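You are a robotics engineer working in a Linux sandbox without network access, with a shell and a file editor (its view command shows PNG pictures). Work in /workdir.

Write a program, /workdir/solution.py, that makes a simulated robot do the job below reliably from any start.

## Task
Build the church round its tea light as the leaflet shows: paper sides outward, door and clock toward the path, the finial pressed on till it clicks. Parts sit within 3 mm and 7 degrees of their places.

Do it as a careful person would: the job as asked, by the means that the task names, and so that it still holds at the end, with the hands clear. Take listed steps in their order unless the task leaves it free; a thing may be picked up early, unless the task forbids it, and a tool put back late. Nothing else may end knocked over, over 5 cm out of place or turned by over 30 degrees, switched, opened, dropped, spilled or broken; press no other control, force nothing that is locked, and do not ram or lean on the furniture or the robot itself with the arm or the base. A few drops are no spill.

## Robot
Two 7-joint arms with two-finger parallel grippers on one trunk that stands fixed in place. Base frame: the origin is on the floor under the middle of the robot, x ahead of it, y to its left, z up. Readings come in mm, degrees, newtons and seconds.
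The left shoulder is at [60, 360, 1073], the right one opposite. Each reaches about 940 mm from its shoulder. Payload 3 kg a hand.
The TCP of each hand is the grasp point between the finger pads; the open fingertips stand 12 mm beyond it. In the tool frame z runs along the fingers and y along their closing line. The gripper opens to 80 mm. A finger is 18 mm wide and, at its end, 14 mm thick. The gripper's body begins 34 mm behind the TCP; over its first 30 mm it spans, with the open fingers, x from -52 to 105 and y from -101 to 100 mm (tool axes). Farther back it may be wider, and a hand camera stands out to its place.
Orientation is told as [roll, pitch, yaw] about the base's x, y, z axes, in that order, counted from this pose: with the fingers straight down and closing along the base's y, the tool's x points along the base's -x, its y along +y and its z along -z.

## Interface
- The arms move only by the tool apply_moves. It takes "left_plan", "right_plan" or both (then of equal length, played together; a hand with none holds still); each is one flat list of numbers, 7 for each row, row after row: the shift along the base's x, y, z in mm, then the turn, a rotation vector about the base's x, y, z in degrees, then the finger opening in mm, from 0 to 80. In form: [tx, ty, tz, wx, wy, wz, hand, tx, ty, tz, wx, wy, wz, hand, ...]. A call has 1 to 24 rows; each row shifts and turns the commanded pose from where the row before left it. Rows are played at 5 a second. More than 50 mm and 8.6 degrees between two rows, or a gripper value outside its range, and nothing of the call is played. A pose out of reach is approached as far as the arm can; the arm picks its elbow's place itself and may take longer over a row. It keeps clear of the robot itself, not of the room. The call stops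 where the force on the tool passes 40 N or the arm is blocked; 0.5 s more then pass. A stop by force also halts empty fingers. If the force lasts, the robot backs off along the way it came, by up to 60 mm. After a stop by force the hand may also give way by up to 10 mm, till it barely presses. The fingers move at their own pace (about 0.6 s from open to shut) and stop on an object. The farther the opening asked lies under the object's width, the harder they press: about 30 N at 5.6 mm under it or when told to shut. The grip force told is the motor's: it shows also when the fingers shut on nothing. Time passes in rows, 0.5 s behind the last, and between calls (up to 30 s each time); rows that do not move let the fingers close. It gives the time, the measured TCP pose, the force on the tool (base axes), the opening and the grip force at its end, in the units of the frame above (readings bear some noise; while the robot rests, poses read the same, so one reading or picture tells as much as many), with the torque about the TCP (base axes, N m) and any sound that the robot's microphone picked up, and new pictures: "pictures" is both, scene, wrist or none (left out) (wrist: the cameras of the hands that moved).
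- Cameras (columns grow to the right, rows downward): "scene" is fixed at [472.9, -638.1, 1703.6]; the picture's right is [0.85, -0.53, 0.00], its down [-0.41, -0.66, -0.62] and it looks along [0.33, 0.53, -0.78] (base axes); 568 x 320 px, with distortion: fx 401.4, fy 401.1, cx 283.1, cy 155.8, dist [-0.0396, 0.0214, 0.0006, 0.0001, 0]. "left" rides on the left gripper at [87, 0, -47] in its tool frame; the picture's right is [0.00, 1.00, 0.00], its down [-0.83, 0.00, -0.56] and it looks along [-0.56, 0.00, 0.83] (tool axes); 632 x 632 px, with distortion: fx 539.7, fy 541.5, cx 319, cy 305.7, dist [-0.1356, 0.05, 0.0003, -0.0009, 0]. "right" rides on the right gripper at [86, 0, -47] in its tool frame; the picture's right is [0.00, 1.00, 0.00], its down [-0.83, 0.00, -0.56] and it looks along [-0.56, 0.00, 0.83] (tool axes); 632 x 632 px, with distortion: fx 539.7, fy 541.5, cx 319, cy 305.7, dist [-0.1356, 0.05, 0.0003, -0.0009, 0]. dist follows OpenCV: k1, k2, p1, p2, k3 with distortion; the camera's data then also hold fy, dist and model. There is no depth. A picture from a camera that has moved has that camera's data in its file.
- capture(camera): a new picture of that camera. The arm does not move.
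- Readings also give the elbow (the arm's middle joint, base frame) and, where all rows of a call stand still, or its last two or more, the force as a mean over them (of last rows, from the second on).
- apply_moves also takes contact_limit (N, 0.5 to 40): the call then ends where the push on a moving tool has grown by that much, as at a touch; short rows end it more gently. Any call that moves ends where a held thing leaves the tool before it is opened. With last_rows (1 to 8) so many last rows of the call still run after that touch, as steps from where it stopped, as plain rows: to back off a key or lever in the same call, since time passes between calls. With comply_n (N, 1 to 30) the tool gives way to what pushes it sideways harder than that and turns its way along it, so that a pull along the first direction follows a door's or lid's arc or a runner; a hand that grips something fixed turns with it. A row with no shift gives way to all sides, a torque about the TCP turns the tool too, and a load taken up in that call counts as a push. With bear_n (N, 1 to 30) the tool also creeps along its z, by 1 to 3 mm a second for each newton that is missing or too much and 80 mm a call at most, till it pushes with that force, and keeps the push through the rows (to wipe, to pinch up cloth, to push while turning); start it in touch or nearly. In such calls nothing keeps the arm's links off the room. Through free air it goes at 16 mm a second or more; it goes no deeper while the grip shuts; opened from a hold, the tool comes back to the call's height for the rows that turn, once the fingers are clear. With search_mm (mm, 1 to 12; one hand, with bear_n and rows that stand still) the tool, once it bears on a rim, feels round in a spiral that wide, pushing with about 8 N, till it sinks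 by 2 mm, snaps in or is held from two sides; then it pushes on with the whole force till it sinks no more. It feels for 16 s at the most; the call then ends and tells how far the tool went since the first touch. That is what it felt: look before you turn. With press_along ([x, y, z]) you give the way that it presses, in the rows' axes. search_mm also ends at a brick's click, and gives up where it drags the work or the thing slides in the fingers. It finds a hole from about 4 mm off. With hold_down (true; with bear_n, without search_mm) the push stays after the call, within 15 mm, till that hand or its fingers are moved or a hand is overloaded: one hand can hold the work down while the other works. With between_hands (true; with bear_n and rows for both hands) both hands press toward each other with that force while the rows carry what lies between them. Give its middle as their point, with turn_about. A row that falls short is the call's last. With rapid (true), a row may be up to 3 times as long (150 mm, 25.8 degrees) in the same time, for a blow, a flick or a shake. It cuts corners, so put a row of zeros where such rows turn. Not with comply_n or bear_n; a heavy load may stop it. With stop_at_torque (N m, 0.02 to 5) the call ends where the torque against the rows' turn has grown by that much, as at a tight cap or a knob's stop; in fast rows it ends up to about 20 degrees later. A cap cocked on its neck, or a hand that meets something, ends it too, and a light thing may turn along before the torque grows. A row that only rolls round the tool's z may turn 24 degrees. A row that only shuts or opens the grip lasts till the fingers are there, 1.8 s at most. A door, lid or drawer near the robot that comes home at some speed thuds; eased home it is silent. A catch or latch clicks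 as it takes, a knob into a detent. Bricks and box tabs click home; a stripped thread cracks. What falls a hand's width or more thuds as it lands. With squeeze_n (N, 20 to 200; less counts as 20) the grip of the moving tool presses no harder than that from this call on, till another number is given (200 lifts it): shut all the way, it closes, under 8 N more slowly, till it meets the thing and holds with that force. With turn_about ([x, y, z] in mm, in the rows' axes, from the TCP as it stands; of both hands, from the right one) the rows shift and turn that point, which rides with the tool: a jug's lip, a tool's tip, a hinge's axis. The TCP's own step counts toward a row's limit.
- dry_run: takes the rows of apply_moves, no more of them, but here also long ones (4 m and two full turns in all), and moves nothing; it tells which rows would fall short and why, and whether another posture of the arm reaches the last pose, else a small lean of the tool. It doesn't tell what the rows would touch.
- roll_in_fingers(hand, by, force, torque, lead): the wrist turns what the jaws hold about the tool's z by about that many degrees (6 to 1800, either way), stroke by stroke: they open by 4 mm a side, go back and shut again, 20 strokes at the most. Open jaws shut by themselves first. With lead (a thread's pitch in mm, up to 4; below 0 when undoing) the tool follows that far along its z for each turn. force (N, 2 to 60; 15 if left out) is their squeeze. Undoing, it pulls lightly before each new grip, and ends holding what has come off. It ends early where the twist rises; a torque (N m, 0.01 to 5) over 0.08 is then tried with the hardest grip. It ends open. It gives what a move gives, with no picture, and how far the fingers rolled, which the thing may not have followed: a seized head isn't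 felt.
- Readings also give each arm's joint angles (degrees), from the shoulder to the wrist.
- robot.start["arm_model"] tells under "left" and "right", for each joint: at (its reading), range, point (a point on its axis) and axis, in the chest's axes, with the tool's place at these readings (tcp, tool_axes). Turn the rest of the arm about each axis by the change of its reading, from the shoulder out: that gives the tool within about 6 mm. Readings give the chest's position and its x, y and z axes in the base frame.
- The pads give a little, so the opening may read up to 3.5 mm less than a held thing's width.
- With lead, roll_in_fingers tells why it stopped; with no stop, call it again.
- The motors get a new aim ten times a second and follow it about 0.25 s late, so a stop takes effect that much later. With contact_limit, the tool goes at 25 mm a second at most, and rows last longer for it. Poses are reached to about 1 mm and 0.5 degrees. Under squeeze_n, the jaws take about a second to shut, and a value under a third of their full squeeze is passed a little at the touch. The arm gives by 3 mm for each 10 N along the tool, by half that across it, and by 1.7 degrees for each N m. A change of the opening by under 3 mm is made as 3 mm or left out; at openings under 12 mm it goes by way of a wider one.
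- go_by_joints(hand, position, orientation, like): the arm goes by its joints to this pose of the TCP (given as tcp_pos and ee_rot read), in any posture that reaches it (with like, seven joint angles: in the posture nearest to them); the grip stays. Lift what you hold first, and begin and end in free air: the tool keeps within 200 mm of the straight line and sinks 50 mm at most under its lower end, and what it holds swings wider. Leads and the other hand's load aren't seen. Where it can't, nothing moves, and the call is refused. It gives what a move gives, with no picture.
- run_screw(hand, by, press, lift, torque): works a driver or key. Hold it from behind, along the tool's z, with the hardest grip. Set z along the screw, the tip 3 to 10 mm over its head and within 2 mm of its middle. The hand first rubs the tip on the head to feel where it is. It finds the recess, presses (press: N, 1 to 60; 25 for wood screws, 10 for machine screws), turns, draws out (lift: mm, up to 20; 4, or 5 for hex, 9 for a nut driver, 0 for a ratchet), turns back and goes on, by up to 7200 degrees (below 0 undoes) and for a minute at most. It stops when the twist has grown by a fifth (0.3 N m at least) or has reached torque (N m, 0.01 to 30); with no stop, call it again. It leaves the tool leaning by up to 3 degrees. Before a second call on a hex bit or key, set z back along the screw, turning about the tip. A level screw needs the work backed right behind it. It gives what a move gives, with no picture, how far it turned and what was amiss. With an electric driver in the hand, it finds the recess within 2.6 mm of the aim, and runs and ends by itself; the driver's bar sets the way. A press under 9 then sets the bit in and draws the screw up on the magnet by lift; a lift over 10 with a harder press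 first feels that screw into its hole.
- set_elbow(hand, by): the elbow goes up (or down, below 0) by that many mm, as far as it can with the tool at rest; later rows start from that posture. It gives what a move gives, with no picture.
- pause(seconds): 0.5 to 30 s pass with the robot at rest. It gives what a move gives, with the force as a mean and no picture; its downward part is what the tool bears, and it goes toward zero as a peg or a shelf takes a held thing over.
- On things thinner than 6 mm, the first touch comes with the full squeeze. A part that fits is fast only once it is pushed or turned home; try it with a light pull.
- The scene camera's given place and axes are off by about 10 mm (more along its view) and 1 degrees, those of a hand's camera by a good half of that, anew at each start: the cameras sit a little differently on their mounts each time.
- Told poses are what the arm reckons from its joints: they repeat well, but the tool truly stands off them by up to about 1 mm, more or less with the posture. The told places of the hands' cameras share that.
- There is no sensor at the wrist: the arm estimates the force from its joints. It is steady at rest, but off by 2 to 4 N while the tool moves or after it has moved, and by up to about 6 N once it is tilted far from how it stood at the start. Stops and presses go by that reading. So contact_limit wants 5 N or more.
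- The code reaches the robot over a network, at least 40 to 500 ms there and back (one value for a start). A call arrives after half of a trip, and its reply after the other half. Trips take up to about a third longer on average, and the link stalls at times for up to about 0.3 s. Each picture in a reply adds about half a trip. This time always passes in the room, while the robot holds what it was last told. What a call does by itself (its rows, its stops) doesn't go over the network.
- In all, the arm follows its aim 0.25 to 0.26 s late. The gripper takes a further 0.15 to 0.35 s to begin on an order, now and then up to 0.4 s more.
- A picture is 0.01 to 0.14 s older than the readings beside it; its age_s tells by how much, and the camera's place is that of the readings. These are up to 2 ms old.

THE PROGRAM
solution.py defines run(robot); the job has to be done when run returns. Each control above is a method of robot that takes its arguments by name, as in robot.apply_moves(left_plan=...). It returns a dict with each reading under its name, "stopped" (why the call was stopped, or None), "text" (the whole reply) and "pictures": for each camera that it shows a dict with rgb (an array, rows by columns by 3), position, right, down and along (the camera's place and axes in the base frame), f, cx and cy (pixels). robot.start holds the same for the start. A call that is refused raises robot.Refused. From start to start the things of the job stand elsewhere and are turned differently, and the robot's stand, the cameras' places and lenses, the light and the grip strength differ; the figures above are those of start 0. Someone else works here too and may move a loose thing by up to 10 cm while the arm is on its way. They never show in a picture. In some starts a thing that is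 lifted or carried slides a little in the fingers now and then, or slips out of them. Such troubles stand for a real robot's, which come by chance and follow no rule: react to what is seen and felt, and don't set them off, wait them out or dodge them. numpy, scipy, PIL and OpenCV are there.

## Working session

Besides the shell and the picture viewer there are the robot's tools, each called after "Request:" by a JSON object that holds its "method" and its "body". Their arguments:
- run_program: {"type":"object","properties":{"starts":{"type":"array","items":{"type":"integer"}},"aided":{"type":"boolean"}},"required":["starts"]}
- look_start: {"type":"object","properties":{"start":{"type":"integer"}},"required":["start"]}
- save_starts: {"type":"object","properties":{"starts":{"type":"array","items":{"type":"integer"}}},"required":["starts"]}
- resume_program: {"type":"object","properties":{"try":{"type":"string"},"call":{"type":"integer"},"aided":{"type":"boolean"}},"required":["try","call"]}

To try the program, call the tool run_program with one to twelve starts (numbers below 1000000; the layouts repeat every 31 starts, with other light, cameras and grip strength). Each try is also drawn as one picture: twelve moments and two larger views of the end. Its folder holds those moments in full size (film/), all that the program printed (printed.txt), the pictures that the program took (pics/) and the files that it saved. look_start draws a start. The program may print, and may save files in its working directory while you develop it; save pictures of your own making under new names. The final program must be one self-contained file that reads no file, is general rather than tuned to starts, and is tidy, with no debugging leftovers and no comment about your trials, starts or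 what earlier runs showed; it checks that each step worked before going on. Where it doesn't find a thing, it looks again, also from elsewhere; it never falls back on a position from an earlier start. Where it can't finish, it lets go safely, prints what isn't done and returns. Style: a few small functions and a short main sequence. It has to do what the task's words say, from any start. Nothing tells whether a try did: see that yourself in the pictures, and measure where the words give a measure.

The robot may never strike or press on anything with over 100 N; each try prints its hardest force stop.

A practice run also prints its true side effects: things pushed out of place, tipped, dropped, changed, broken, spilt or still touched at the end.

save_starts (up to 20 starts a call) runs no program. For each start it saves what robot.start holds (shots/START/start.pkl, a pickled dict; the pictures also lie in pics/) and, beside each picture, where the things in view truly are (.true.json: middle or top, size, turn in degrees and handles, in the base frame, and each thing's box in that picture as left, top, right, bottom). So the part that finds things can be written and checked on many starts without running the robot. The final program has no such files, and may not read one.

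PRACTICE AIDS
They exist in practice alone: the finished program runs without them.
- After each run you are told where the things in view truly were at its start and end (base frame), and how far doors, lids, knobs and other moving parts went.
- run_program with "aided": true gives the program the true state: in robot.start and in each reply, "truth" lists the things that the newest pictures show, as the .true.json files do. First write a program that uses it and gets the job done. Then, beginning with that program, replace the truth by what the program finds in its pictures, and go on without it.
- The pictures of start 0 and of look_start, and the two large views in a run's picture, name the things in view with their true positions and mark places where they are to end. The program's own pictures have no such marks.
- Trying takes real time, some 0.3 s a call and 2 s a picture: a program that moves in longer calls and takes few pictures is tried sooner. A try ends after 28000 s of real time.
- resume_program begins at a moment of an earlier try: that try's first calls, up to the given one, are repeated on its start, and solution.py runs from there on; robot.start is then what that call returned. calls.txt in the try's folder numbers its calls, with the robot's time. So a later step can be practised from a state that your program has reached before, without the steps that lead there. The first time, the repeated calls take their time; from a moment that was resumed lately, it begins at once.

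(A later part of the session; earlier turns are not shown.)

```bash
cd /workdir && cat src/p4_find.py
```

```text
# ---------------------------------------------------------------- finding things

CELL = 4.0


def patch(shape, rest):
    """The middle and the half sides of the low part of a shape that lies in a rest."""
    corners = carry(rest, shape.corners)
    corners = corners[corners[:, 2] < 70]
    return (corners.min(0) + corners.max(0)) / 2, np.ptp(corners[:, :2], axis=0).clip(18, None) / 2


def spots(views, shape, rest, centre, radius, others, count):
    """The places near centre, a point on the table, where a patch of the shape's paint and size stands out."""
    middle, half = patch(shape, rest)
    ticks = np.arange(-radius, radius + 1, CELL)
    cells = np.stack(np.meshgrid(ticks, ticks, [min(middle[2], 30)]), -1)[:, :, 0] + centre
    tint, seen = np.zeros((2, len(ticks), len(ticks)))
    for view in views:
        pixels = view.project(cells.reshape(-1, 3)).reshape(*tint.shape, 2).astype(np.float32)
        pixels[np.linalg.norm(cells - view.camera[:3, 3], axis=2) > 750] = -9
        vacant = view.vacant(others).astype(np.float32)
        tint += cv2.remap(view.tint(shape.paint) * vacant, pixels, None, cv2.INTER_LINEAR)
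        seen += cv2.remap(vacant, pixels, None, cv2.INTER_LINEAR)
    tint = cv2.morphologyEx(((tint + 0.1) / (seen + 0.25)).astype(np.float32), cv2.MORPH_CLOSE, np.ones((5, 5)))
    score = 0
    reach = int(np.hypot(*half) / CELL) + 7
    plane = np.stack(np.meshgrid(*[np.arange(-reach, reach + 1) * CELL] * 2), -1)
    for yaw in np.arange(0, 180, 600 / half.max() if half.max() > 30 else 180):
        out = (abs(plane @ pose(yaw=yaw)[:2, :2]) - half).max(2)
        inside, ring = out < -1, (out > 7) & (out < 24)
        score = np.maximum(score, cv2.filter2D(tint, -1, inside / inside.sum() - ring / ring.sum()))
    found = []
    while len(found) < count and score.max() > 0.1:
        found.append(cells[np.unravel_index(score.argmax(), score.shape)] * [1, 1, 0] + centre * UP)
        score[np.linalg.norm((cells - found[-1])[..., :2], axis=2) < 1.3 * half.max() + 12] = 0
    return found


def best_views(views, point, others, count=3):
    """The views that show a point best: near, unhidden and well inside the picture."""
    def merit(view):
        margin = (view.size / 2 - abs(view.project(point[None])[0] - view.size / 2)).min()
        return min(margin, 90) * (0.2 + view.free(point[None], others)[0]) / np.linalg.norm(view.camera[:3, 3] - point)
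    return sorted((view for view in views if merit(view) > 0), key=lambda view: -merit(view))[:count]


def likeness(views, shape, T, others):
    """How well the paints show on a shape standing at T, how much its paint shows round it,
    and the share of it that the best view has in sight."""
    matches, halo, sight = collections.defaultdict(list), [], 0
    for view in views:
        shown = []
        for paint, dots in shape.dots.items():
            dots = carry(T, dots[~shape.hides(carry(inv(T), view.camera[:3, 3]), dots)])
            free = view.free(dots, others)
            x, y = np.rint(view.project(dots[free])).astype(int).T
            matches[paint] += view.tint(paint)[y, x].tolist()
            shown += free.tolist()
        away, sight = cv2.distanceTransform(1 - view.cover([(shape, T)]), cv2.DIST_L2, 3), max(sight, np.mean(shown))
        halo += view.tint(shape.paint)[(away > 4) & (away < 12) & view.vacant(others)].tolist()
    weights = {paint: len(match) ** 0.25 for paint, match in matches.items() if len(match) > 5}
    inside = sum(weight * np.mean(matches[paint]) for paint, weight in weights.items())
    return inside / (sum(weights.values()) + 0.1), sum(halo) / (len(halo) + 20), sight


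def facing(eye, shape, T):
    """Those dots of the last mark on the front of a shape standing at T that face an eye."""
    dots = carry(T, shape.dots[shape.marks[-1].paint])
    return dots[unit(eye - dots) @ T[:3, 1] < -0.22]


def painted(views, shape, T, others):
    """How well its last mark shows on the front of a shape standing at T; below 0 if no picture shows that place."""
    scores, paint = [], shape.marks[-1].paint
    for view in views:
        dots = facing(view.camera[:3, 3], shape, T)
        x, y = np.rint(view.project(dots[view.free(dots, others)])).astype(int).T
        if len(x) > 0.25 * len(shape.dots[paint]):
            scores.append(view.tint(paint)[y, x].mean())
    note("painted", "", scores=scores)
    return np.percentile(scores, 75) if scores else -1


def apart(shape, T, others):
    """Whether a shape at T is another thing than those that are known already."""
    return all(np.linalg.norm(carry(T, shape.middle) - carry(at, other.middle)) > 24 for other, at in others)


def locate(views, shape, guesses, others, spans, slack=(3, 3, 0.3, 0.01, 0.01, 3)):
    """The best pose within spans (per axis of a level frame) of the guesses, and its merit, from 0 to about 1."""
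    pivot, coarse = level_pivot(shape, guesses[0]), max(1, max(spans[:3]) / 8)
    degree = np.degrees(1.5 * coarse / np.linalg.norm(shape.corners[:, :2] - shape.middle[:2], axis=1).max())
    twists = grid(spans, (coarse, coarse, 2 * coarse, degree, degree, degree))
    found = []
    for T in search(views, shape, guesses, pivot, twists, 1 + coarse, others, 6 if shape is FINIAL else 4, True):
        T, share = fit(views, shape, T, pivot, slack, others)
        paint, halo, sight = likeness(views, shape, T, others)
        found.append(((share + paint - halo) / 2 * min(1, sight / (0.1 if shape is LEAFLET else 0.4)), T))
    return max(found, key=first)


def find(views, shape, rests, turns, centre, radius, others, count, enough=0.72, rise=0):
    """Poses of a shape lying in one of its rests near centre, with their merits, the best first."""
    found = []
    for spot in spots(views, shape, rests[0], centre, radius, others, count):
        if found and max(map(first, found)) > enough:
            break
        near = best_views(views, spot + patch(shape, rests[0])[0] * UP, others)
        for rest in rests if near else ():
            size, whole = np.ptp(shape.corners, axis=0).max(), 360 if lean(rest) > 20 else 360 / turns
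            step = 0 if whole < 20 else 30 if size < 70 else 15
            middle = pose(-patch(shape, rest)[0] * [1, 1, 0]) @ rest
            guesses = [pose(spot, yaw=yaw) @ middle for yaw in np.arange(0, whole, step or 360)]
            span = np.clip(size / 2.5, 10, 24)
            slack = (3, 3, 0.3 + rise / 4, 0.01, 0.01, 3)
            merit, T = locate(near, shape, guesses, others, (span, span, rise, 0, 0, step / 2), slack)
            found.append((merit, T))
            if 0.35 < merit < 0.85:
                finer = locate(near, shape, [T], others, (7, 7, 0, 0, 0, step / 6), slack)
                found[-1] = max(found[-1], finer, key=first)
    return sorted(found, key=first, reverse=True)


def scan(views, shape, poses):
    """How well a shape lies along the pictures' edges and on its paints, at many poses that differ by a shift."""
    def pixels(view, points):
        return view.project(spread(poses, points).reshape(-1, 3)).reshape(len(poses), -1, 2).astype(np.float32)

    total = 0
    for view in views:
        eye = carry(inv(poses.mean(0)), view.camera[:3, 3])
        index = shape.showing(eye)
        index = index[::len(index) // 36 + 1]
        where = pixels(view, shape.points[index])
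        x, y = unit(pixels(view, shape.points[index] + shape.along[index]) - where).transpose(2, 0, 1)
        grain = cv2.remap(view.grain(4), where, None, cv2.INTER_NEAREST)
        shown = {paint: dots[~shape.hides(eye, dots)] for paint, dots in shape.dots.items()}
        tints = [cv2.remap(view.tint(paint), pixels(view, dots[::int(len(dots) ** 0.6)]), None, cv2.INTER_NEAREST)
                 for paint, dots in shown.items() if len(dots)]
        total += (grain[..., 0] * (y * y - x * x) - grain[..., 1] * 2 * x * y).mean(1) + np.hstack(tints).mean(1) / 2
    return total / len(views)


def landings(views, shape, turn, cells, room):
    """The two best poses, with their scores, of a shape that is turned so and has come down over one of the cells."""
    poses = np.tile(turn @ pose(-shape.middle), (len(cells), 1, 1))
    poses[:, :3, 3] += cells
    points = spread(poses, skins(shape.solids, 8))
    heights = room.heights(points, 0)
    drop = (np.minimum(heights, room.table + 20) - points[..., 2]).max(1) + turn[2, 3]
    poses[:, 2, 3] += drop
    buried = (heights > np.maximum(points[..., 2] + drop[:, None] + 3, room.table + 22)).mean(1)
    scores = scan(views, shape, poses) - np.minimum(3 * buried, 0.5)
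    elsewhere = np.linalg.norm(cells - cells[scores.argmax()], axis=1) > 25
    return [(scores[i], poses[i]) for i in (scores.argmax(), np.where(elsewhere, scores, -9).argmax())]


def settle(views, shape, T, room, others):
    """The merit and the pose that refine a rough one: level or, if that fits clearly better, leaning."""
    pivot, found = pose(shape.middle) @ frame((0, 0, 0), T[:3, :3]), []
    for spans, steps, slack, bonus in (((6, 6, 0, 0, 0, 10), 2, (3, 3, 0.3, 0.01, 0.01, 3), 0.04),
                                       ((4, 4, 9, 10, 10, 10), (2, 2, 3, 5, 5, 5), [3] * 6, 0)):
        start = search(views, shape, [T], pivot, grid(spans, steps), 2.5, others, 1, True)[0]
        fitted, share = fit(views, shape, start, pivot, slack, others, (8, 6, 4, 3, 2, 2))
        paint, halo, sight = likeness(views, shape, fitted, others)
        points = carry(fitted, np.vstack([shape.middle, skins(shape.solids, 4)]))
        depth = np.min([solid.distance(carry(inv(at), points)) for other, at in others for solid in other.solids], 0)
        buried = np.mean((depth < -1.5) & (points[:, 2] > room.table + 21) | (points[:, 2] < room.table - 3))
        merit = (2 * share + paint - halo) / 3 * min(1, sight / 0.4) - 3 * buried + bonus
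        found.append((merit * (depth[0] > 1), fitted))
    return max(found, key=first)


def rummage(views, shape, turns, centre, radius, room, others):
    """The merit and the pose of a shape that has fallen near centre and lies about in one of the turns."""
    cells = grid((radius, radius, 0, 0, 0, 0), 6 if radius > 50 else 3)[:, :3]
    cells = cells[np.linalg.norm(cells, axis=1) < radius] + centre * [1, 1, 0]
    rough = sorted((pair for turn in turns for pair in landings(views, shape, turn, cells, room)), key=first)
    return max((settle(views, shape, T, room, others) for _, T in rough[-14:]), key=first)
```

```bash
cd /workdir && cat src/p7_bench.py
```

```text
# ---------------------------------------------------------------- the things on the table

Grip = collections.namedtuple("Grip", "pose width cost")
UPRIGHT = [np.eye(4)]
HALF_TURNS = [pose(), pose(yaw=180)]


def grips(width, height, tilts, yaws=(0,), out=0.0, y=0.0, cost=0.0):
    """Tool poses on a part. The wrist leans away from the camera for a positive tilt, and out shifts it that way."""
    return [Grip(pose((0, y, 0), yaw=yaw) @ pose((np.copysign(out, tilt), 0, height), pitch=tilt) @ DOWN,
                 width, cost + (tilt / 60) ** 2) for yaw in yaws for tilt in tilts]


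def corner_grips(width, outline, inset, yaws=(0,)):
    """Grips from all sides on two like faces, with the TCP inset from the corners of their outline."""
    corners = np.array([(x, 0, z) for x, z in outline], float)
    outs = unit(unit(corners - np.roll(corners, 1, 0)) + unit(corners - np.roll(corners, -1, 0)))
    tools = [pose(corner - inset * out, pitch=np.degrees(np.arctan2(out[0], out[2])) + tilt) @ DOWN
             for corner, out in zip(corners, outs) for tilt in (-45, -22, 0, 22, 45)]
    return [Grip(pose(yaw=yaw) @ tool @ turn, width, 1) for yaw in yaws for tool in tools for turn in HALF_TURNS]


def edge_grips(width, lines):
    """Grips across two edges of a wall that lies on either face, along lines given by a point and a slope."""
    sides = [pose((x, 0, z), pitch=-slope) @ pose(roll=roll) @ pose(yaw=yaw)
             for x, z, slope in lines for roll in (-90, 90) for yaw in (-90, 90)]
    tools = [pose((0, 0, 12 * np.cos(np.radians(tilt)) + 9 * np.sin(np.radians(abs(tilt))) - 2), pitch=tilt) @ DOWN
             for tilt in (0, -20, 20, -35, 35, -50, 50, -62, 62)]
    return [Grip(side @ tool, width, 1) for side in sides for tool in tools]


EDGE_GRIPS = {WALL: edge_grips(66, [(x, 33, 90) for x in (-30, 0, 30)]),
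              BLUE_GABLE: edge_grips(70.4, [(-14.7, 91.2, 22.5), (14.7, 91.2, -22.5)])}
EDGE_GRIPS[DOOR_GABLE] = EDGE_GRIPS[BLUE_GABLE]
RESCUE_GRIPS = {WALL: corner_grips(6, OBLONG, 14), BLUE_GABLE: corner_grips(6, GABLE, 14),
                DOOR_GABLE: corner_grips(6, GABLE, 14), ROOF: [], TEA_LIGHT: corner_grips(38, oblong(9, 0, 18), 2),
                CLOCK: corner_grips(34, oblong(17, 0, 30), 6, (0, 90)), BELFRY: corner_grips(34, oblong(17, 0, 40), 6),
                SPIRE: corner_grips(34, oblong(17, 0, 16.6), 7), FINIAL: corner_grips(19, oblong(7, 12, 24), 0),
                TREE: corner_grips(36, oblong(6, 24, 46), 0)}


class Thing:
    """Something on the table. Its pose T is None while it is unknown or in a hand; on is what it rides on.
    A part goes depth deep into its seat, a pose on the base, which is measured on the thing named anchor.
    Tips are the angles by which it leans once it has fallen over. Its gauge is the part of it that has crisp edges.
    It is cramped where no usual grip will do, and unsure while it is not known which of its sides is the front."""

    def __init__(self, name, shape, turns=1, grips=(), seat=None, depth=8, anchor="base", tips=()):
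        self.name, self.shape, self.grips, self.tips = name, shape, grips, tips
        self.seat, self.depth, self.anchor = seat, depth, anchor
        self.turns = np.array([pose(yaw=360 * i / turns) for i in range(turns)])
        self.alike = 4 if shape is CLOCK else turns
        self.gauge = TREE_FOOT if shape is TREE else shape
        self.flat = shape in (WALL, BLUE_GABLE, DOOR_GABLE)
        self.cramped, self.unsure = False, False
        self.T, self.on, self.last, self.lost, self.done, self.misses = None, None, None, False, False, 0

    @property
    def middle(self):
        """Where its middle was last."""
        return carry(self.last, self.shape.middle)

    def laid(self, turn):
        """An orientation, placed so that the thing rests on the level 0 with its middle over the origin."""
        return pose(-np.r_[carry(turn, self.shape.middle)[:2], carry(turn, self.shape.corners)[:, 2].min()]) @ turn

    def falls(self, yaw):
        """The orientations in which it may come down, from a yaw on. A wall may also have sunk into a slot."""
        tips = [pose(pitch=tip) for tip in (0, *self.tips)]
        if self.flat:
            tips = [pose(roll=roll) @ tip for tip in tips for roll in (0, -25, 25, -55, 55)]
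            tips += [pose(roll=roll) for roll in (-90, -72, 72, 90)] + [pose(pitch=-20), pose(pitch=20)]
            tips += [pose((0, 0, -12), pitch=pitch) for pitch in (0, -20, 20, -90, 90)]
        return [pose(yaw=yaw + step) @ tip
                for tip in tips for step in range(0, 360 if lean(tip) else 360 // self.alike, 15)]

    def grips_at(self, T):
        """The grips to choose from when it lies at T."""
        if self.flat and abs(T[2, 1]) > 0.68:
            return EDGE_GRIPS[self.shape]
        return self.grips + (RESCUE_GRIPS[self.shape] if self.cramped or (self.flat and lean(T) > 8) else [])

    @property
    def spare(self):
        """The room that each open finger keeps from it."""
        return 4 if self.cramped else 5 if self.flat else 8


def kit():
    """The parts in the leaflet's order."""
    two, four, tilts, steep = (0, 180), (0, 90, 180, 270), (0, -15, 15, -30, 30, 45), (-45, -60, 60, -75, 75, -90, 90)
    light = grips(38, 21.5, (0,)) + grips(38, 23, tilts[1:]) + grips(38, 12, steep + (-120, 120), out=2, cost=2)
    wall = (grips(6, 57, (0, -15, 15), two) + grips(6, 61, (-30, 30), two, 27.5) + grips(6, 60, (-40, 40), two, 24)
            + grips(6, 60, (50,), two, 21))
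    gable = grips(6, 98, tilts[:5], two) + grips(6, 92, (-45, -38, 38, 45, 52, 60), two, 10)
    clock = grips(34, 19, tilts, four) + grips(34, 19, steep, four, 3, cost=1)
    belfry = grips(34, 38, tilts) + grips(34, 33, steep, out=3, cost=1)
    spire = (grips(34, 17, (-30, 30, 35, 40, 45), out=9)
             + grips(34, 16, (-62, -75, 77, -90, 90, -107, 107), out=4, cost=1))
    finial = grips(19, 18, (-90, -75, -60, -45, -20, 20, 45), out=6.5)
    tree = grips(36, 48, (-35, 35), out=3) + grips(36, 44, (-40, 40, -45, 45, 50)) + grips(36, 38, steep[1:], cost=2)
    return [
        Thing("tea light", TEA_LIGHT, 24, light, pose((0, 0, 13)), tips=(90, 136)),
        Thing("first window wall", WALL, 1, wall, pose((48, 0, 20), yaw=90), 62, tips=(-90, 90)),
        Thing("second window wall", WALL, 1, wall, pose((-48, 0, 20), yaw=-90), 62, tips=(-90, 90)),
        Thing("blue window gable", BLUE_GABLE, 1, gable, pose((0, 52, 20), yaw=180), 62, tips=(-90, 90, -135, 135)),
        Thing("red door gable", DOOR_GABLE, 1, gable, pose((0, -52, 20)), 62, tips=(-90, 90, -135, 135)),
        Thing("roof", ROOF, 1, grips(34, 75, tilts, (90, 270), y=STUB), pose((0, 0, 85)), 12),
        Thing("clock block", CLOCK, 1, clock, pose((0, STUB, 168)), anchor="roof", tips=(90,)),
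        Thing("belfry", BELFRY, 4, belfry, pose((0, STUB, 198)), anchor="clock block", tips=(90,)),
        Thing("spire", SPIRE, 4, spire, pose((0, STUB, 238)), anchor="belfry", tips=(107,)),
        Thing("finial", FINIAL, 24, finial, pose((0, STUB, 293)), anchor="spire", tips=(94,)),
        Thing("first tree", TREE, 24, tree, pose((98, -30, 13)), tips=(71, 22, 45)),
        Thing("second tree", TREE, 24, tree, pose((-98, -30, 13)), tips=(71, 22, 45))]


class Bench:
    """The arms, and all that is known of the table."""

    def __init__(self, robot):
        self.arms = [Arm(robot, "right"), Arm(robot, "left")]
        self.parts, self.base, self.holder = kit(), Thing("base", BASE), Thing("wall holder", HOLDER)
        self.things = [self.base, self.holder] + self.parts
        self.table, self.lookouts, self.places, self.snags, self.clicked = 1000.0, {}, [], [], False

    def named(self, name):
        return next(thing for thing in self.things if thing.name == name)

    def other(self, arm):
        return self.arms[arm is self.arms[0]]

    def standing(self, *but):
        return [(thing.shape, thing.T) for thing in self.things if thing.T is not None and thing not in but]

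    def around(self, *but):
        """All that may hide something in a picture."""
        return self.standing(*but) + [(arm.load.shape, arm.tool @ arm.hold) for arm in self.arms if arm.load]

    def riders(self, thing):
        return [rider for rider in self.things if rider.on is thing and rider.T is not None]

    def whole(self, thing):
        """A thing's shape with all that rides on it. At first the holder is taken to be full."""
        if thing is self.holder and thing.T is None:
            return HOLDER.bearing([(WALL, pose((0, y, 6))) for y in SLOTS])
        return thing.shape.bearing([(rider.shape, inv(thing.T) @ rider.T) for rider in self.riders(thing)])

    def room(self, *but):
        return Room(self.table, self.standing(*but), self.snags)

    def airspace(self):
        """The room for travel, in which the whole table counts as crowded with things of unknown place."""
        return Room(self.table + 125, self.standing())

    def shift(self, thing, T):
        """Note a thing's new pose; what rides on it goes along."""
        for rider in self.riders(thing):
            rider.T = rider.last = T @ inv(thing.T) @ rider.T
        thing.T, thing.last, thing.lost = T, T, False


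# ---------------------------------------------------------------- moving about and looking

LOOKOUT = pose((560, 0, 1300), pitch=8) @ DOWN
EYE = np.array([[87.0, 0, -47]])


def posture_of(arm, tool):
    return arm.chain.solve(tool[None])[0][0]


def swing_over(arm, room, posture, opening=None):
    """Go up till the hand is clear, set the fingers, swing over, and come down into the posture."""
    above = clearing(arm, room, arm.joints)[0][2, 3] - arm.chain.forward(arm.joints[None])[0][0, 2, 3]
    if above > 1:
        arm.go(raised(arm.aim, above))
    if opening is not None:
        arm.set_grip(opening)
    for step in route(arm, room, clearing(arm, room, posture)[1]):
        arm.swing(step)
    goal = arm.chain.forward(posture[None])[0][0]
    if gap(arm.tool, goal)[0] > 4:
        arm.descend(goal)


def park(bench, arm):
    if not arm.parked:
        swing_over(arm, bench.airspace(), posture_of(arm, pose((330, arm.side * 520, 1300)) @ DOWN))
        arm.parked = True


def travel(bench, arm, posture, opening=None):
    """Bring one arm into a posture, with the other one out of its way."""
    park(bench, bench.other(arm))
    arm.parked = False
    swing_over(arm, bench.airspace(), posture, opening)


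def look_along(bench, bearing):
    """The picture from high up along a bearing, in degrees from straight ahead."""
    if bearing not in bench.lookouts:
        arm = bench.arms[bearing > 0]
        travel(bench, arm, posture_of(arm, pose(yaw=bearing) @ LOOKOUT))
        bench.lookouts[bearing] = arm.look()
    return bench.lookouts[bearing]


def sights(point, distance, tilts=(0, -25, 25), yaws=range(0, 360, 20)):
    """Tool poses from which the hand's camera looks at a point."""
    back = pose((0.56 * distance - 87, 0, 47 - 0.83 * distance))
    return np.array([pose(point, 0, tilt, yaw) @ DOWN @ back for tilt in tilts for yaw in yaws])


def look_at(bench, point, distance, worth):
    """A picture of a point, from the place in reach that the function worth rates best; none if there is none."""
    tools, room, options = sights(point, distance), bench.airspace(), []
    worths = np.array([worth(eye) for eye in spread(tools, EYE)[:, 0]])
    for arm in (arm for arm in bench.arms if arm.calibrated):
        cost, postures = rate(arm, room, tools, 80, 0)
        cost += arm.parked + 3 * bool(arm.load) - 6 * worths + np.where(room.blocks(arm, postures, 12), np.inf, 0)
        options.append((cost.min(), arm, postures[cost.argmin()]))
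    cost, arm, posture = min(options, key=first)
    if cost == np.inf:
        return []
    travel(bench, arm, posture, None if arm.load else 80)
    return [arm.look()]


def look_from(bench, side, point, distance):
    return look_at(bench, point, distance, lambda eye: unit(eye - point) @ unit(side))


def slant(point):
    """The side from which the robot sees a point at half a right angle."""
    return UP - unit(point * [1, 1, 0])


# ---------------------------------------------------------------- the survey

TIP = np.array([10.0, 0, 3])


def find_base(bench):
    for bearing in (-8, -28, -48, -68, 8, 28, 48, 68):
        view = look_along(bench, bearing)
        middle = view.ground([view.centre], 900)[0]
        for level in (0, 30, -30, 60, -60):
            for merit, T in find([view], BASE, UPRIGHT, 1, middle + level * UP, 300, [], 1, rise=15):
                note("base", "base", [view], BASE, T, [], share=merit)
                if merit > 0.6 and view.inside(view.project(T[None, :3, 3]), 130)[0]:
                    bench.base.T, bench.table = T, T[2, 3]
                    return
    raise Trouble("the church's base is nowhere to be seen")


def find_leaflets(bench, views):
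    """Note the boards that stand behind the work, leaning away from the robot."""
    centre = bench.base.T[:3, 3]
    bench.things = [thing for thing in bench.things if thing.shape is not LEAFLET]
    for merit, T in find(views, LEAFLET, UPRIGHT, 1, centre, 700, bench.standing(), 5, 1):
        away = unit(T[:2, 3] - centre[:2]) + unit(T[:2, 3])
        note("leaflet", "", merit=merit, at=T[:2, 3], facing=T[:2, 1] @ unit(away), parts=likeness(views, LEAFLET, T, bench.standing()))
        if merit > 0.48 and T[:2, 1] @ unit(away) > 0.7:
            bench.things.append(Thing("leaflet", LEAFLET))
            bench.things[-1].T = T


def base_in(view, T):
    """The base's pose in the frame of a camera that has not been measured yet."""
    pivot, twists = pose(BASE.middle), grid((25, 25, 20, 0, 0, 3), (2.5, 2.5, 4, 1, 1, 1.5))
    starts = search([view], BASE, [T], pivot, twists, 3)
    T, share = best_fit([view], BASE, starts, pivot, (3, 3, 3, 1, 1, 1), (), (8, 6, 4, 3, 2, 2))
    note("cal", "base", [view], BASE, T, [], share=share)
    return inv(view.camera) @ T


def tips_in(view, opening):
    """The point between the fingertips in the camera's frame, and the share of their edges that was found."""
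    shape, view.blinds = tip_shape(opening), []
    start = search([view], shape, [view.tool], pose(TIP), grid((2, 2, 2, 0, 0, 0), 0.25), 1.5, (), 1)[0]
    T, share = fit([view], shape, start, pose(TIP), (3, 3, 3, 0.2, 0.2, 0.2), (), (4, 3, 2, 2))
    note("tips", "tips", [view], shape, T, [], share=share)
    return carry(inv(view.camera) @ T, TIP), share


def adjust_mount(bench, arm, views, bases, tips):
    """Set the camera's mount and the base's pose so that all that was seen agrees; False if it cannot."""
    def unpack(x):
        return arm.mount @ twist(x[:6]), bench.base.T @ twist(np.r_[x[6:9], 0, 0, x[9]])

    def misses(x):
        mount, T = unpack(x)
        rows = [untwist(inv(T) @ view.tool @ mount @ seen) * [1, 1, 1, 3, 3, 3] for view, seen in zip(views, bases)]
        rows += [2 * (carry(mount, tip) - TIP) for tip in tips]
        return np.concatenate(rows + [x[:6] / 30, [x[8] * bench.other(arm).calibrated]])

    result = least_squares(misses, np.zeros(10), loss="soft_l1")
    note("mount", arm.name, x=result.x, worst=abs(result.fun[:-7]).max())
    if abs(result.fun[:-7]).max() > 3:
        return False
    arm.mount[:], bench.base.T = unpack(result.x)
    bench.table = bench.base.T[2, 3]
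    return True


def calibrate(bench, arm):
    """Measure how the hand's camera sits on its mount, on the base from several sides and on the fingertips."""
    tools = sights(bench.base.T[:3, 3] + 40 * UP, 280)
    cost, postures = rate(arm, bench.airspace(), tools, 80, 0)
    if (cost < 2).sum() < 6:
        return
    chosen, views = [cost.argmin()], []
    for _ in range(3):
        novelty = np.min([np.linalg.norm((tools - tools[i])[:, :3, :3] * [1, 0, 3], axis=(1, 2)) for i in chosen], 0)
        chosen.append(np.where(cost < 2, novelty - 0.3 * cost, -9).argmax())
    for i in sorted(chosen, key=lambda i: postures[i, 6]):
        travel(bench, arm, postures[i], None if views else 44)
        views.append(arm.look())
    bases = [base_in(view, bench.base.T) for view in views]
    if adjust_mount(bench, arm, views, bases, []):
        tips = [tips_in(view, arm.opening) for view in views]
        adjust_mount(bench, arm, views, bases, [tip for tip, share in tips if share > 0.6])
        arm.calibrated = True


def identify(bench, thing, poses, views):
    """Among poses of a painted part, the one at which its painting shows, else one that is not ruled out."""
    others, mark, thing.unsure = bench.around(thing), thing.shape.marks[-1], False
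    for attempt in range(6):
        scores = [painted(views, thing.shape, T, others) for T in poses]
        left = [T for T, score in zip(poses, scores) if not 0 <= score < 0.15]
        note("identify", thing.name, scores=scores)
        if max(scores) > 0.38 or len(left) < 2:
            return left[0] if len(left) == 1 else poses[np.argmax(scores)]
        T = sorted(left, key=lambda T: -T[:2, 1] @ T[:2, 3])[attempt % len(left)]
        views = views + look_at(bench, carry(T, mark.middle), 240 + 25 * attempt, lambda eye: unhidden(
            eye, facing(eye, thing.shape, T), others).sum() / len(thing.shape.dots[mark.paint]))
    if thing.flat:
        raise Trouble(f"the front of the {thing.name} is not to be seen")
    thing.unsure = True
    return left[0]


def empty_slots(bench, thing):
    taken = [carry(inv(bench.holder.T) @ T, shape.middle) for shape, T in bench.standing(thing, bench.holder)]
    free = [slot for slot in SLOTS if all(abs(x) > 60 or abs(y - slot) > 16 for x, y, _ in taken)]
    return [bench.holder.T @ pose((0, slot, 6)) @ turn for slot in free for turn in HALF_TURNS]


def seek(bench, thing, views, centre, radius, least):
    """Find a thing in pictures with a least merit, near a point or, for a wall, in the holder."""
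    others = bench.around(thing, *bench.riders(thing))
    if thing.flat:
        slot = identify(bench, thing, empty_slots(bench, thing), views)
        near = best_views(views, carry(slot, thing.shape.middle), others)
        merit, T = locate(near, thing.shape, [slot], others, (4, 0, 0, 0, 0, 0), (2, 0.3, 0.3, 0.01, 0.01, 0.3))
        along = (inv(slot) @ T)[0, 3]
        found = [(merit, slot @ pose((along if abs(along) > 2 else 0, 0, 0)))]
    else:
        rests = [thing.laid(pose(pitch=94))] * (thing.shape is FINIAL) + UPRIGHT
        found = find(views, bench.whole(thing), rests, thing.alike, np.r_[centre[:2], bench.table], radius, others, 9)
        found = [(merit, T) for merit, T in found if apart(thing.shape, T, others)]
    note("seek", thing.name, share=found[0][0] if found else 0, rest=[m for m, _ in found[1:2]])
    merit, T = found[0] if found else (0, None)
    if merit < (0.45 if thing.flat or thing is bench.holder else least):
        thing.last = T if merit > 0.45 else thing.last
        return False
    if thing.shape is CLOCK:
        T = identify(bench, thing, [T @ pose(yaw=yaw) for yaw in (0, 90, 180, 270)], views)
    bench.shift(thing, T)
    thing.on = bench.holder if thing.flat else None
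    return True


def round_base(bench):
    places = [(330, 0), (-330, 0), (250, 170), (-250, 170), (450, 100), (-450, 100), (250, -70), (-250, -70)]
    return [carry(bench.base.T, (x, y, 0)) for x, y in places]


def hunt(bench, thing):
    """Look for a thing that stands as the kit was laid out: where it was last, then all round the base."""
    points = round_base(bench)
    if thing.flat or thing.last is not None:
        last = np.r_[(bench.holder if thing.flat else thing).middle[:2], bench.table]
        points = [last] * 2 + sorted(points, key=lambda point: np.linalg.norm(point - last))[:0 if thing.flat else 8]
    for i, point in enumerate(points):
        views = look_from(bench, slant(point) if i % 2 else UP, point, 390)
        if views and seek(bench, thing, views, point, 260, 0.58):
            return
    raise Trouble(f"the {thing.name} is nowhere to be seen")


def look_round(bench, point, distance, bearings):
    """Pictures of a point from several sides, counted in degrees from the robot's."""
    return [view for yaw in bearings for view in look_from(bench, carry(pose(yaw=yaw), slant(point)), point, distance)]


def take_stock(bench, views, *but):
    """Count those loose parts as lost that are not where the pictures should show them."""
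    for part in bench.parts:
        if part.T is not None and part.on is None and not part.lost and part not in but:
            near, others = [view for view in views if gap(view.camera, part.T)[0] < 520], bench.around(part)
            shown = min(1, likeness(near, part.shape, part.T, others)[2] / 0.4)
            if shown > (0.99 if part.shape is TREE else 0.35):
                merit = locate(near, part.shape, [part.T], others, (4, 4, 0, 0, 0, 3))[0] / shown
                part.lost = merit < (0.27 if part.shape is TREE else 0.52) * 0.85 ** part.misses
                part.misses += part.lost
                note("gone" if part.lost else "stock", part.name, who=part.name, n=len(near), shown=shown, merit=merit, lost=bool(part.lost))


def retrieve(bench, part):
    """Look for a part that may have fallen and lie anyhow: where it was last, round there, then all round the base."""
    last, turns = np.r_[part.middle[:2], bench.table], part.falls(heading(bench.holder.T))
    ring = sorted(np.array(circle(200, 0, count=6)) + last, key=lambda point: -point[0])
    for point in [last] + ring + round_base(bench):
        views = look_round(bench, point + 15 * UP, 350, (-80, 0, 80))
        take_stock(bench, views)
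        astray = [other for other in bench.parts if other.lost]
        room, others = bench.room(*astray), bench.around(*astray)
        merit, T = rummage(views, part.shape, turns, point, 140, room, others) if views else (0, None)
        note("rummage", part.name, views[:1], part.shape, T, others, share=merit)
        if merit > (0.42 if part.shape is TREE else 0.55):
            point = carry(T, part.shape.middle)
            views = best_views(views, point, others, 2) + look_round(bench, point, 260, (-45, 130))
            merit, T = rummage(views, part.shape, turns, point, 22, room, others)
            note("closer", part.name, views[-1:], part.shape, T, others, share=merit, lean=lean(T), at=T[:3, 3])
            if merit > (0.55 if part.shape is TREE else 0.8 if part.flat else 0.7):
                fronts = [T @ pose(yaw=yaw) for yaw in range(0, 360, 180 if part.flat else 90)]
                bench.shift(part, identify(bench, part, fronts, views) if part.shape.marks else T)
                part.on = None
                return
    raise Trouble(f"the {part.name} is nowhere to be seen", weight=5)


def survey(bench):
    """Find the base, measure both cameras on it, and find all the rest."""
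    for arm in bench.arms:
        arm.go(raised(arm.tool, LOOKOUT[2, 3] - arm.tool[2, 3]), 30)
    find_base(bench)
    bearing = np.degrees(np.arctan2(bench.base.T[1, 3], bench.base.T[0, 3]))
    views = [look_along(bench, side * b) for side in (-1, 1) for b in range(8, 90, 20) if abs(side * b - bearing) < 38]
    find_leaflets(bench, views)
    for arm in bench.arms[::-1]:
        calibrate(bench, arm)
    if not any(arm.calibrated for arm in bench.arms):
        raise Trouble("no camera could be measured")
    bench.shift(bench.base, bench.base.T)
    find_leaflets(bench, views)
    order = [HOLDER, WALL, DOOR_GABLE, BLUE_GABLE, ROOF, SPIRE, BELFRY, TEA_LIGHT, FINIAL, CLOCK, TREE]
    for thing in sorted([bench.holder] + bench.parts, key=lambda thing: order.index(thing.shape)):
        if not seek(bench, thing, views, bench.base.T[:3, 3], 540, 0.65):
            hunt(bench, thing)
    bench.places = [part.T[:3, 3] for part in bench.parts]


# ---------------------------------------------------------------- measuring anew


def measure(bench, thing, views, span, rise=0):
    """The best pose of a thing within span of where it was, and how well its edges and its paints show there."""
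    shape, pivot, others = thing.gauge, level_pivot(thing.gauge, thing.T), bench.around(thing)
    if thing is bench.holder:
        shape, others = bench.whole(thing), bench.around(thing, *bench.riders(thing))
    turn = 0 if len(thing.turns) > 4 and lean(thing.T) < 20 else min(2 * span, 40 * span / np.ptp(shape.corners))
    starts = search(views, shape, [thing.T], pivot, grid((span, span, rise, 0, 0, turn), (1, 1, 2, 1, 1, 2)), 2, others)
    T, share = best_fit(views, shape, [thing.T] + starts, pivot, (3, 3, 0.3, 0.01, 0.01, 3), others)
    paint = likeness(views, shape, T, others)[0]
    note("measure", thing.name, views, shape, T, others, share=share, paint=paint, step=gap(thing.T, T))
    return T, share, paint


def refit(bench, thing, views, span, least):
    """Measure a thing anew. It is lost if less than a least share of its edges shows; each miss asks for less."""
    if thing.shape is TREE:
        share, T = locate(views, TREE, [thing.T], bench.around(thing), (span, span, 0, 0, 0, 0))
        note("tree", thing.name, views, TREE, T, [], share=share, step=gap(thing.T, T))
    else:
        T, share, _ = measure(bench, thing, views, span)
    if share < least * 0.85 ** thing.misses:
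        thing.misses += 1
        raise Lost(f"the {thing.name} is not where it was", thing, thing.on or thing)
    bench.shift(thing, T)


def settled(bench, thing, views):
    """Whether a part stands where it was put. Doubt is met with more pictures."""
    middle, seen = carry(thing.T, thing.shape.middle), []
    outward = unit((middle - bench.base.T[:3, 3]) * [1, 1, 0])
    for side in (slant(middle) + outward, UP + outward, None):
        if views:
            for span in (0, 4):
                T, share, paint = measure(bench, thing, views, span, 2 * span)
                seen.append((share + paint - 0.4 * (thing.shape is TREE), T))
                if seen[-1][0] > 1.1 and gap(T, thing.T)[0] < 3.5:
                    return True
        views = [] if side is None else look_from(bench, side, middle, 260)
    merit, T = max(seen, key=first, default=(0, thing.T))
    bench.shift(thing, T)
    thing.lost = merit < 1.1
    return False
```

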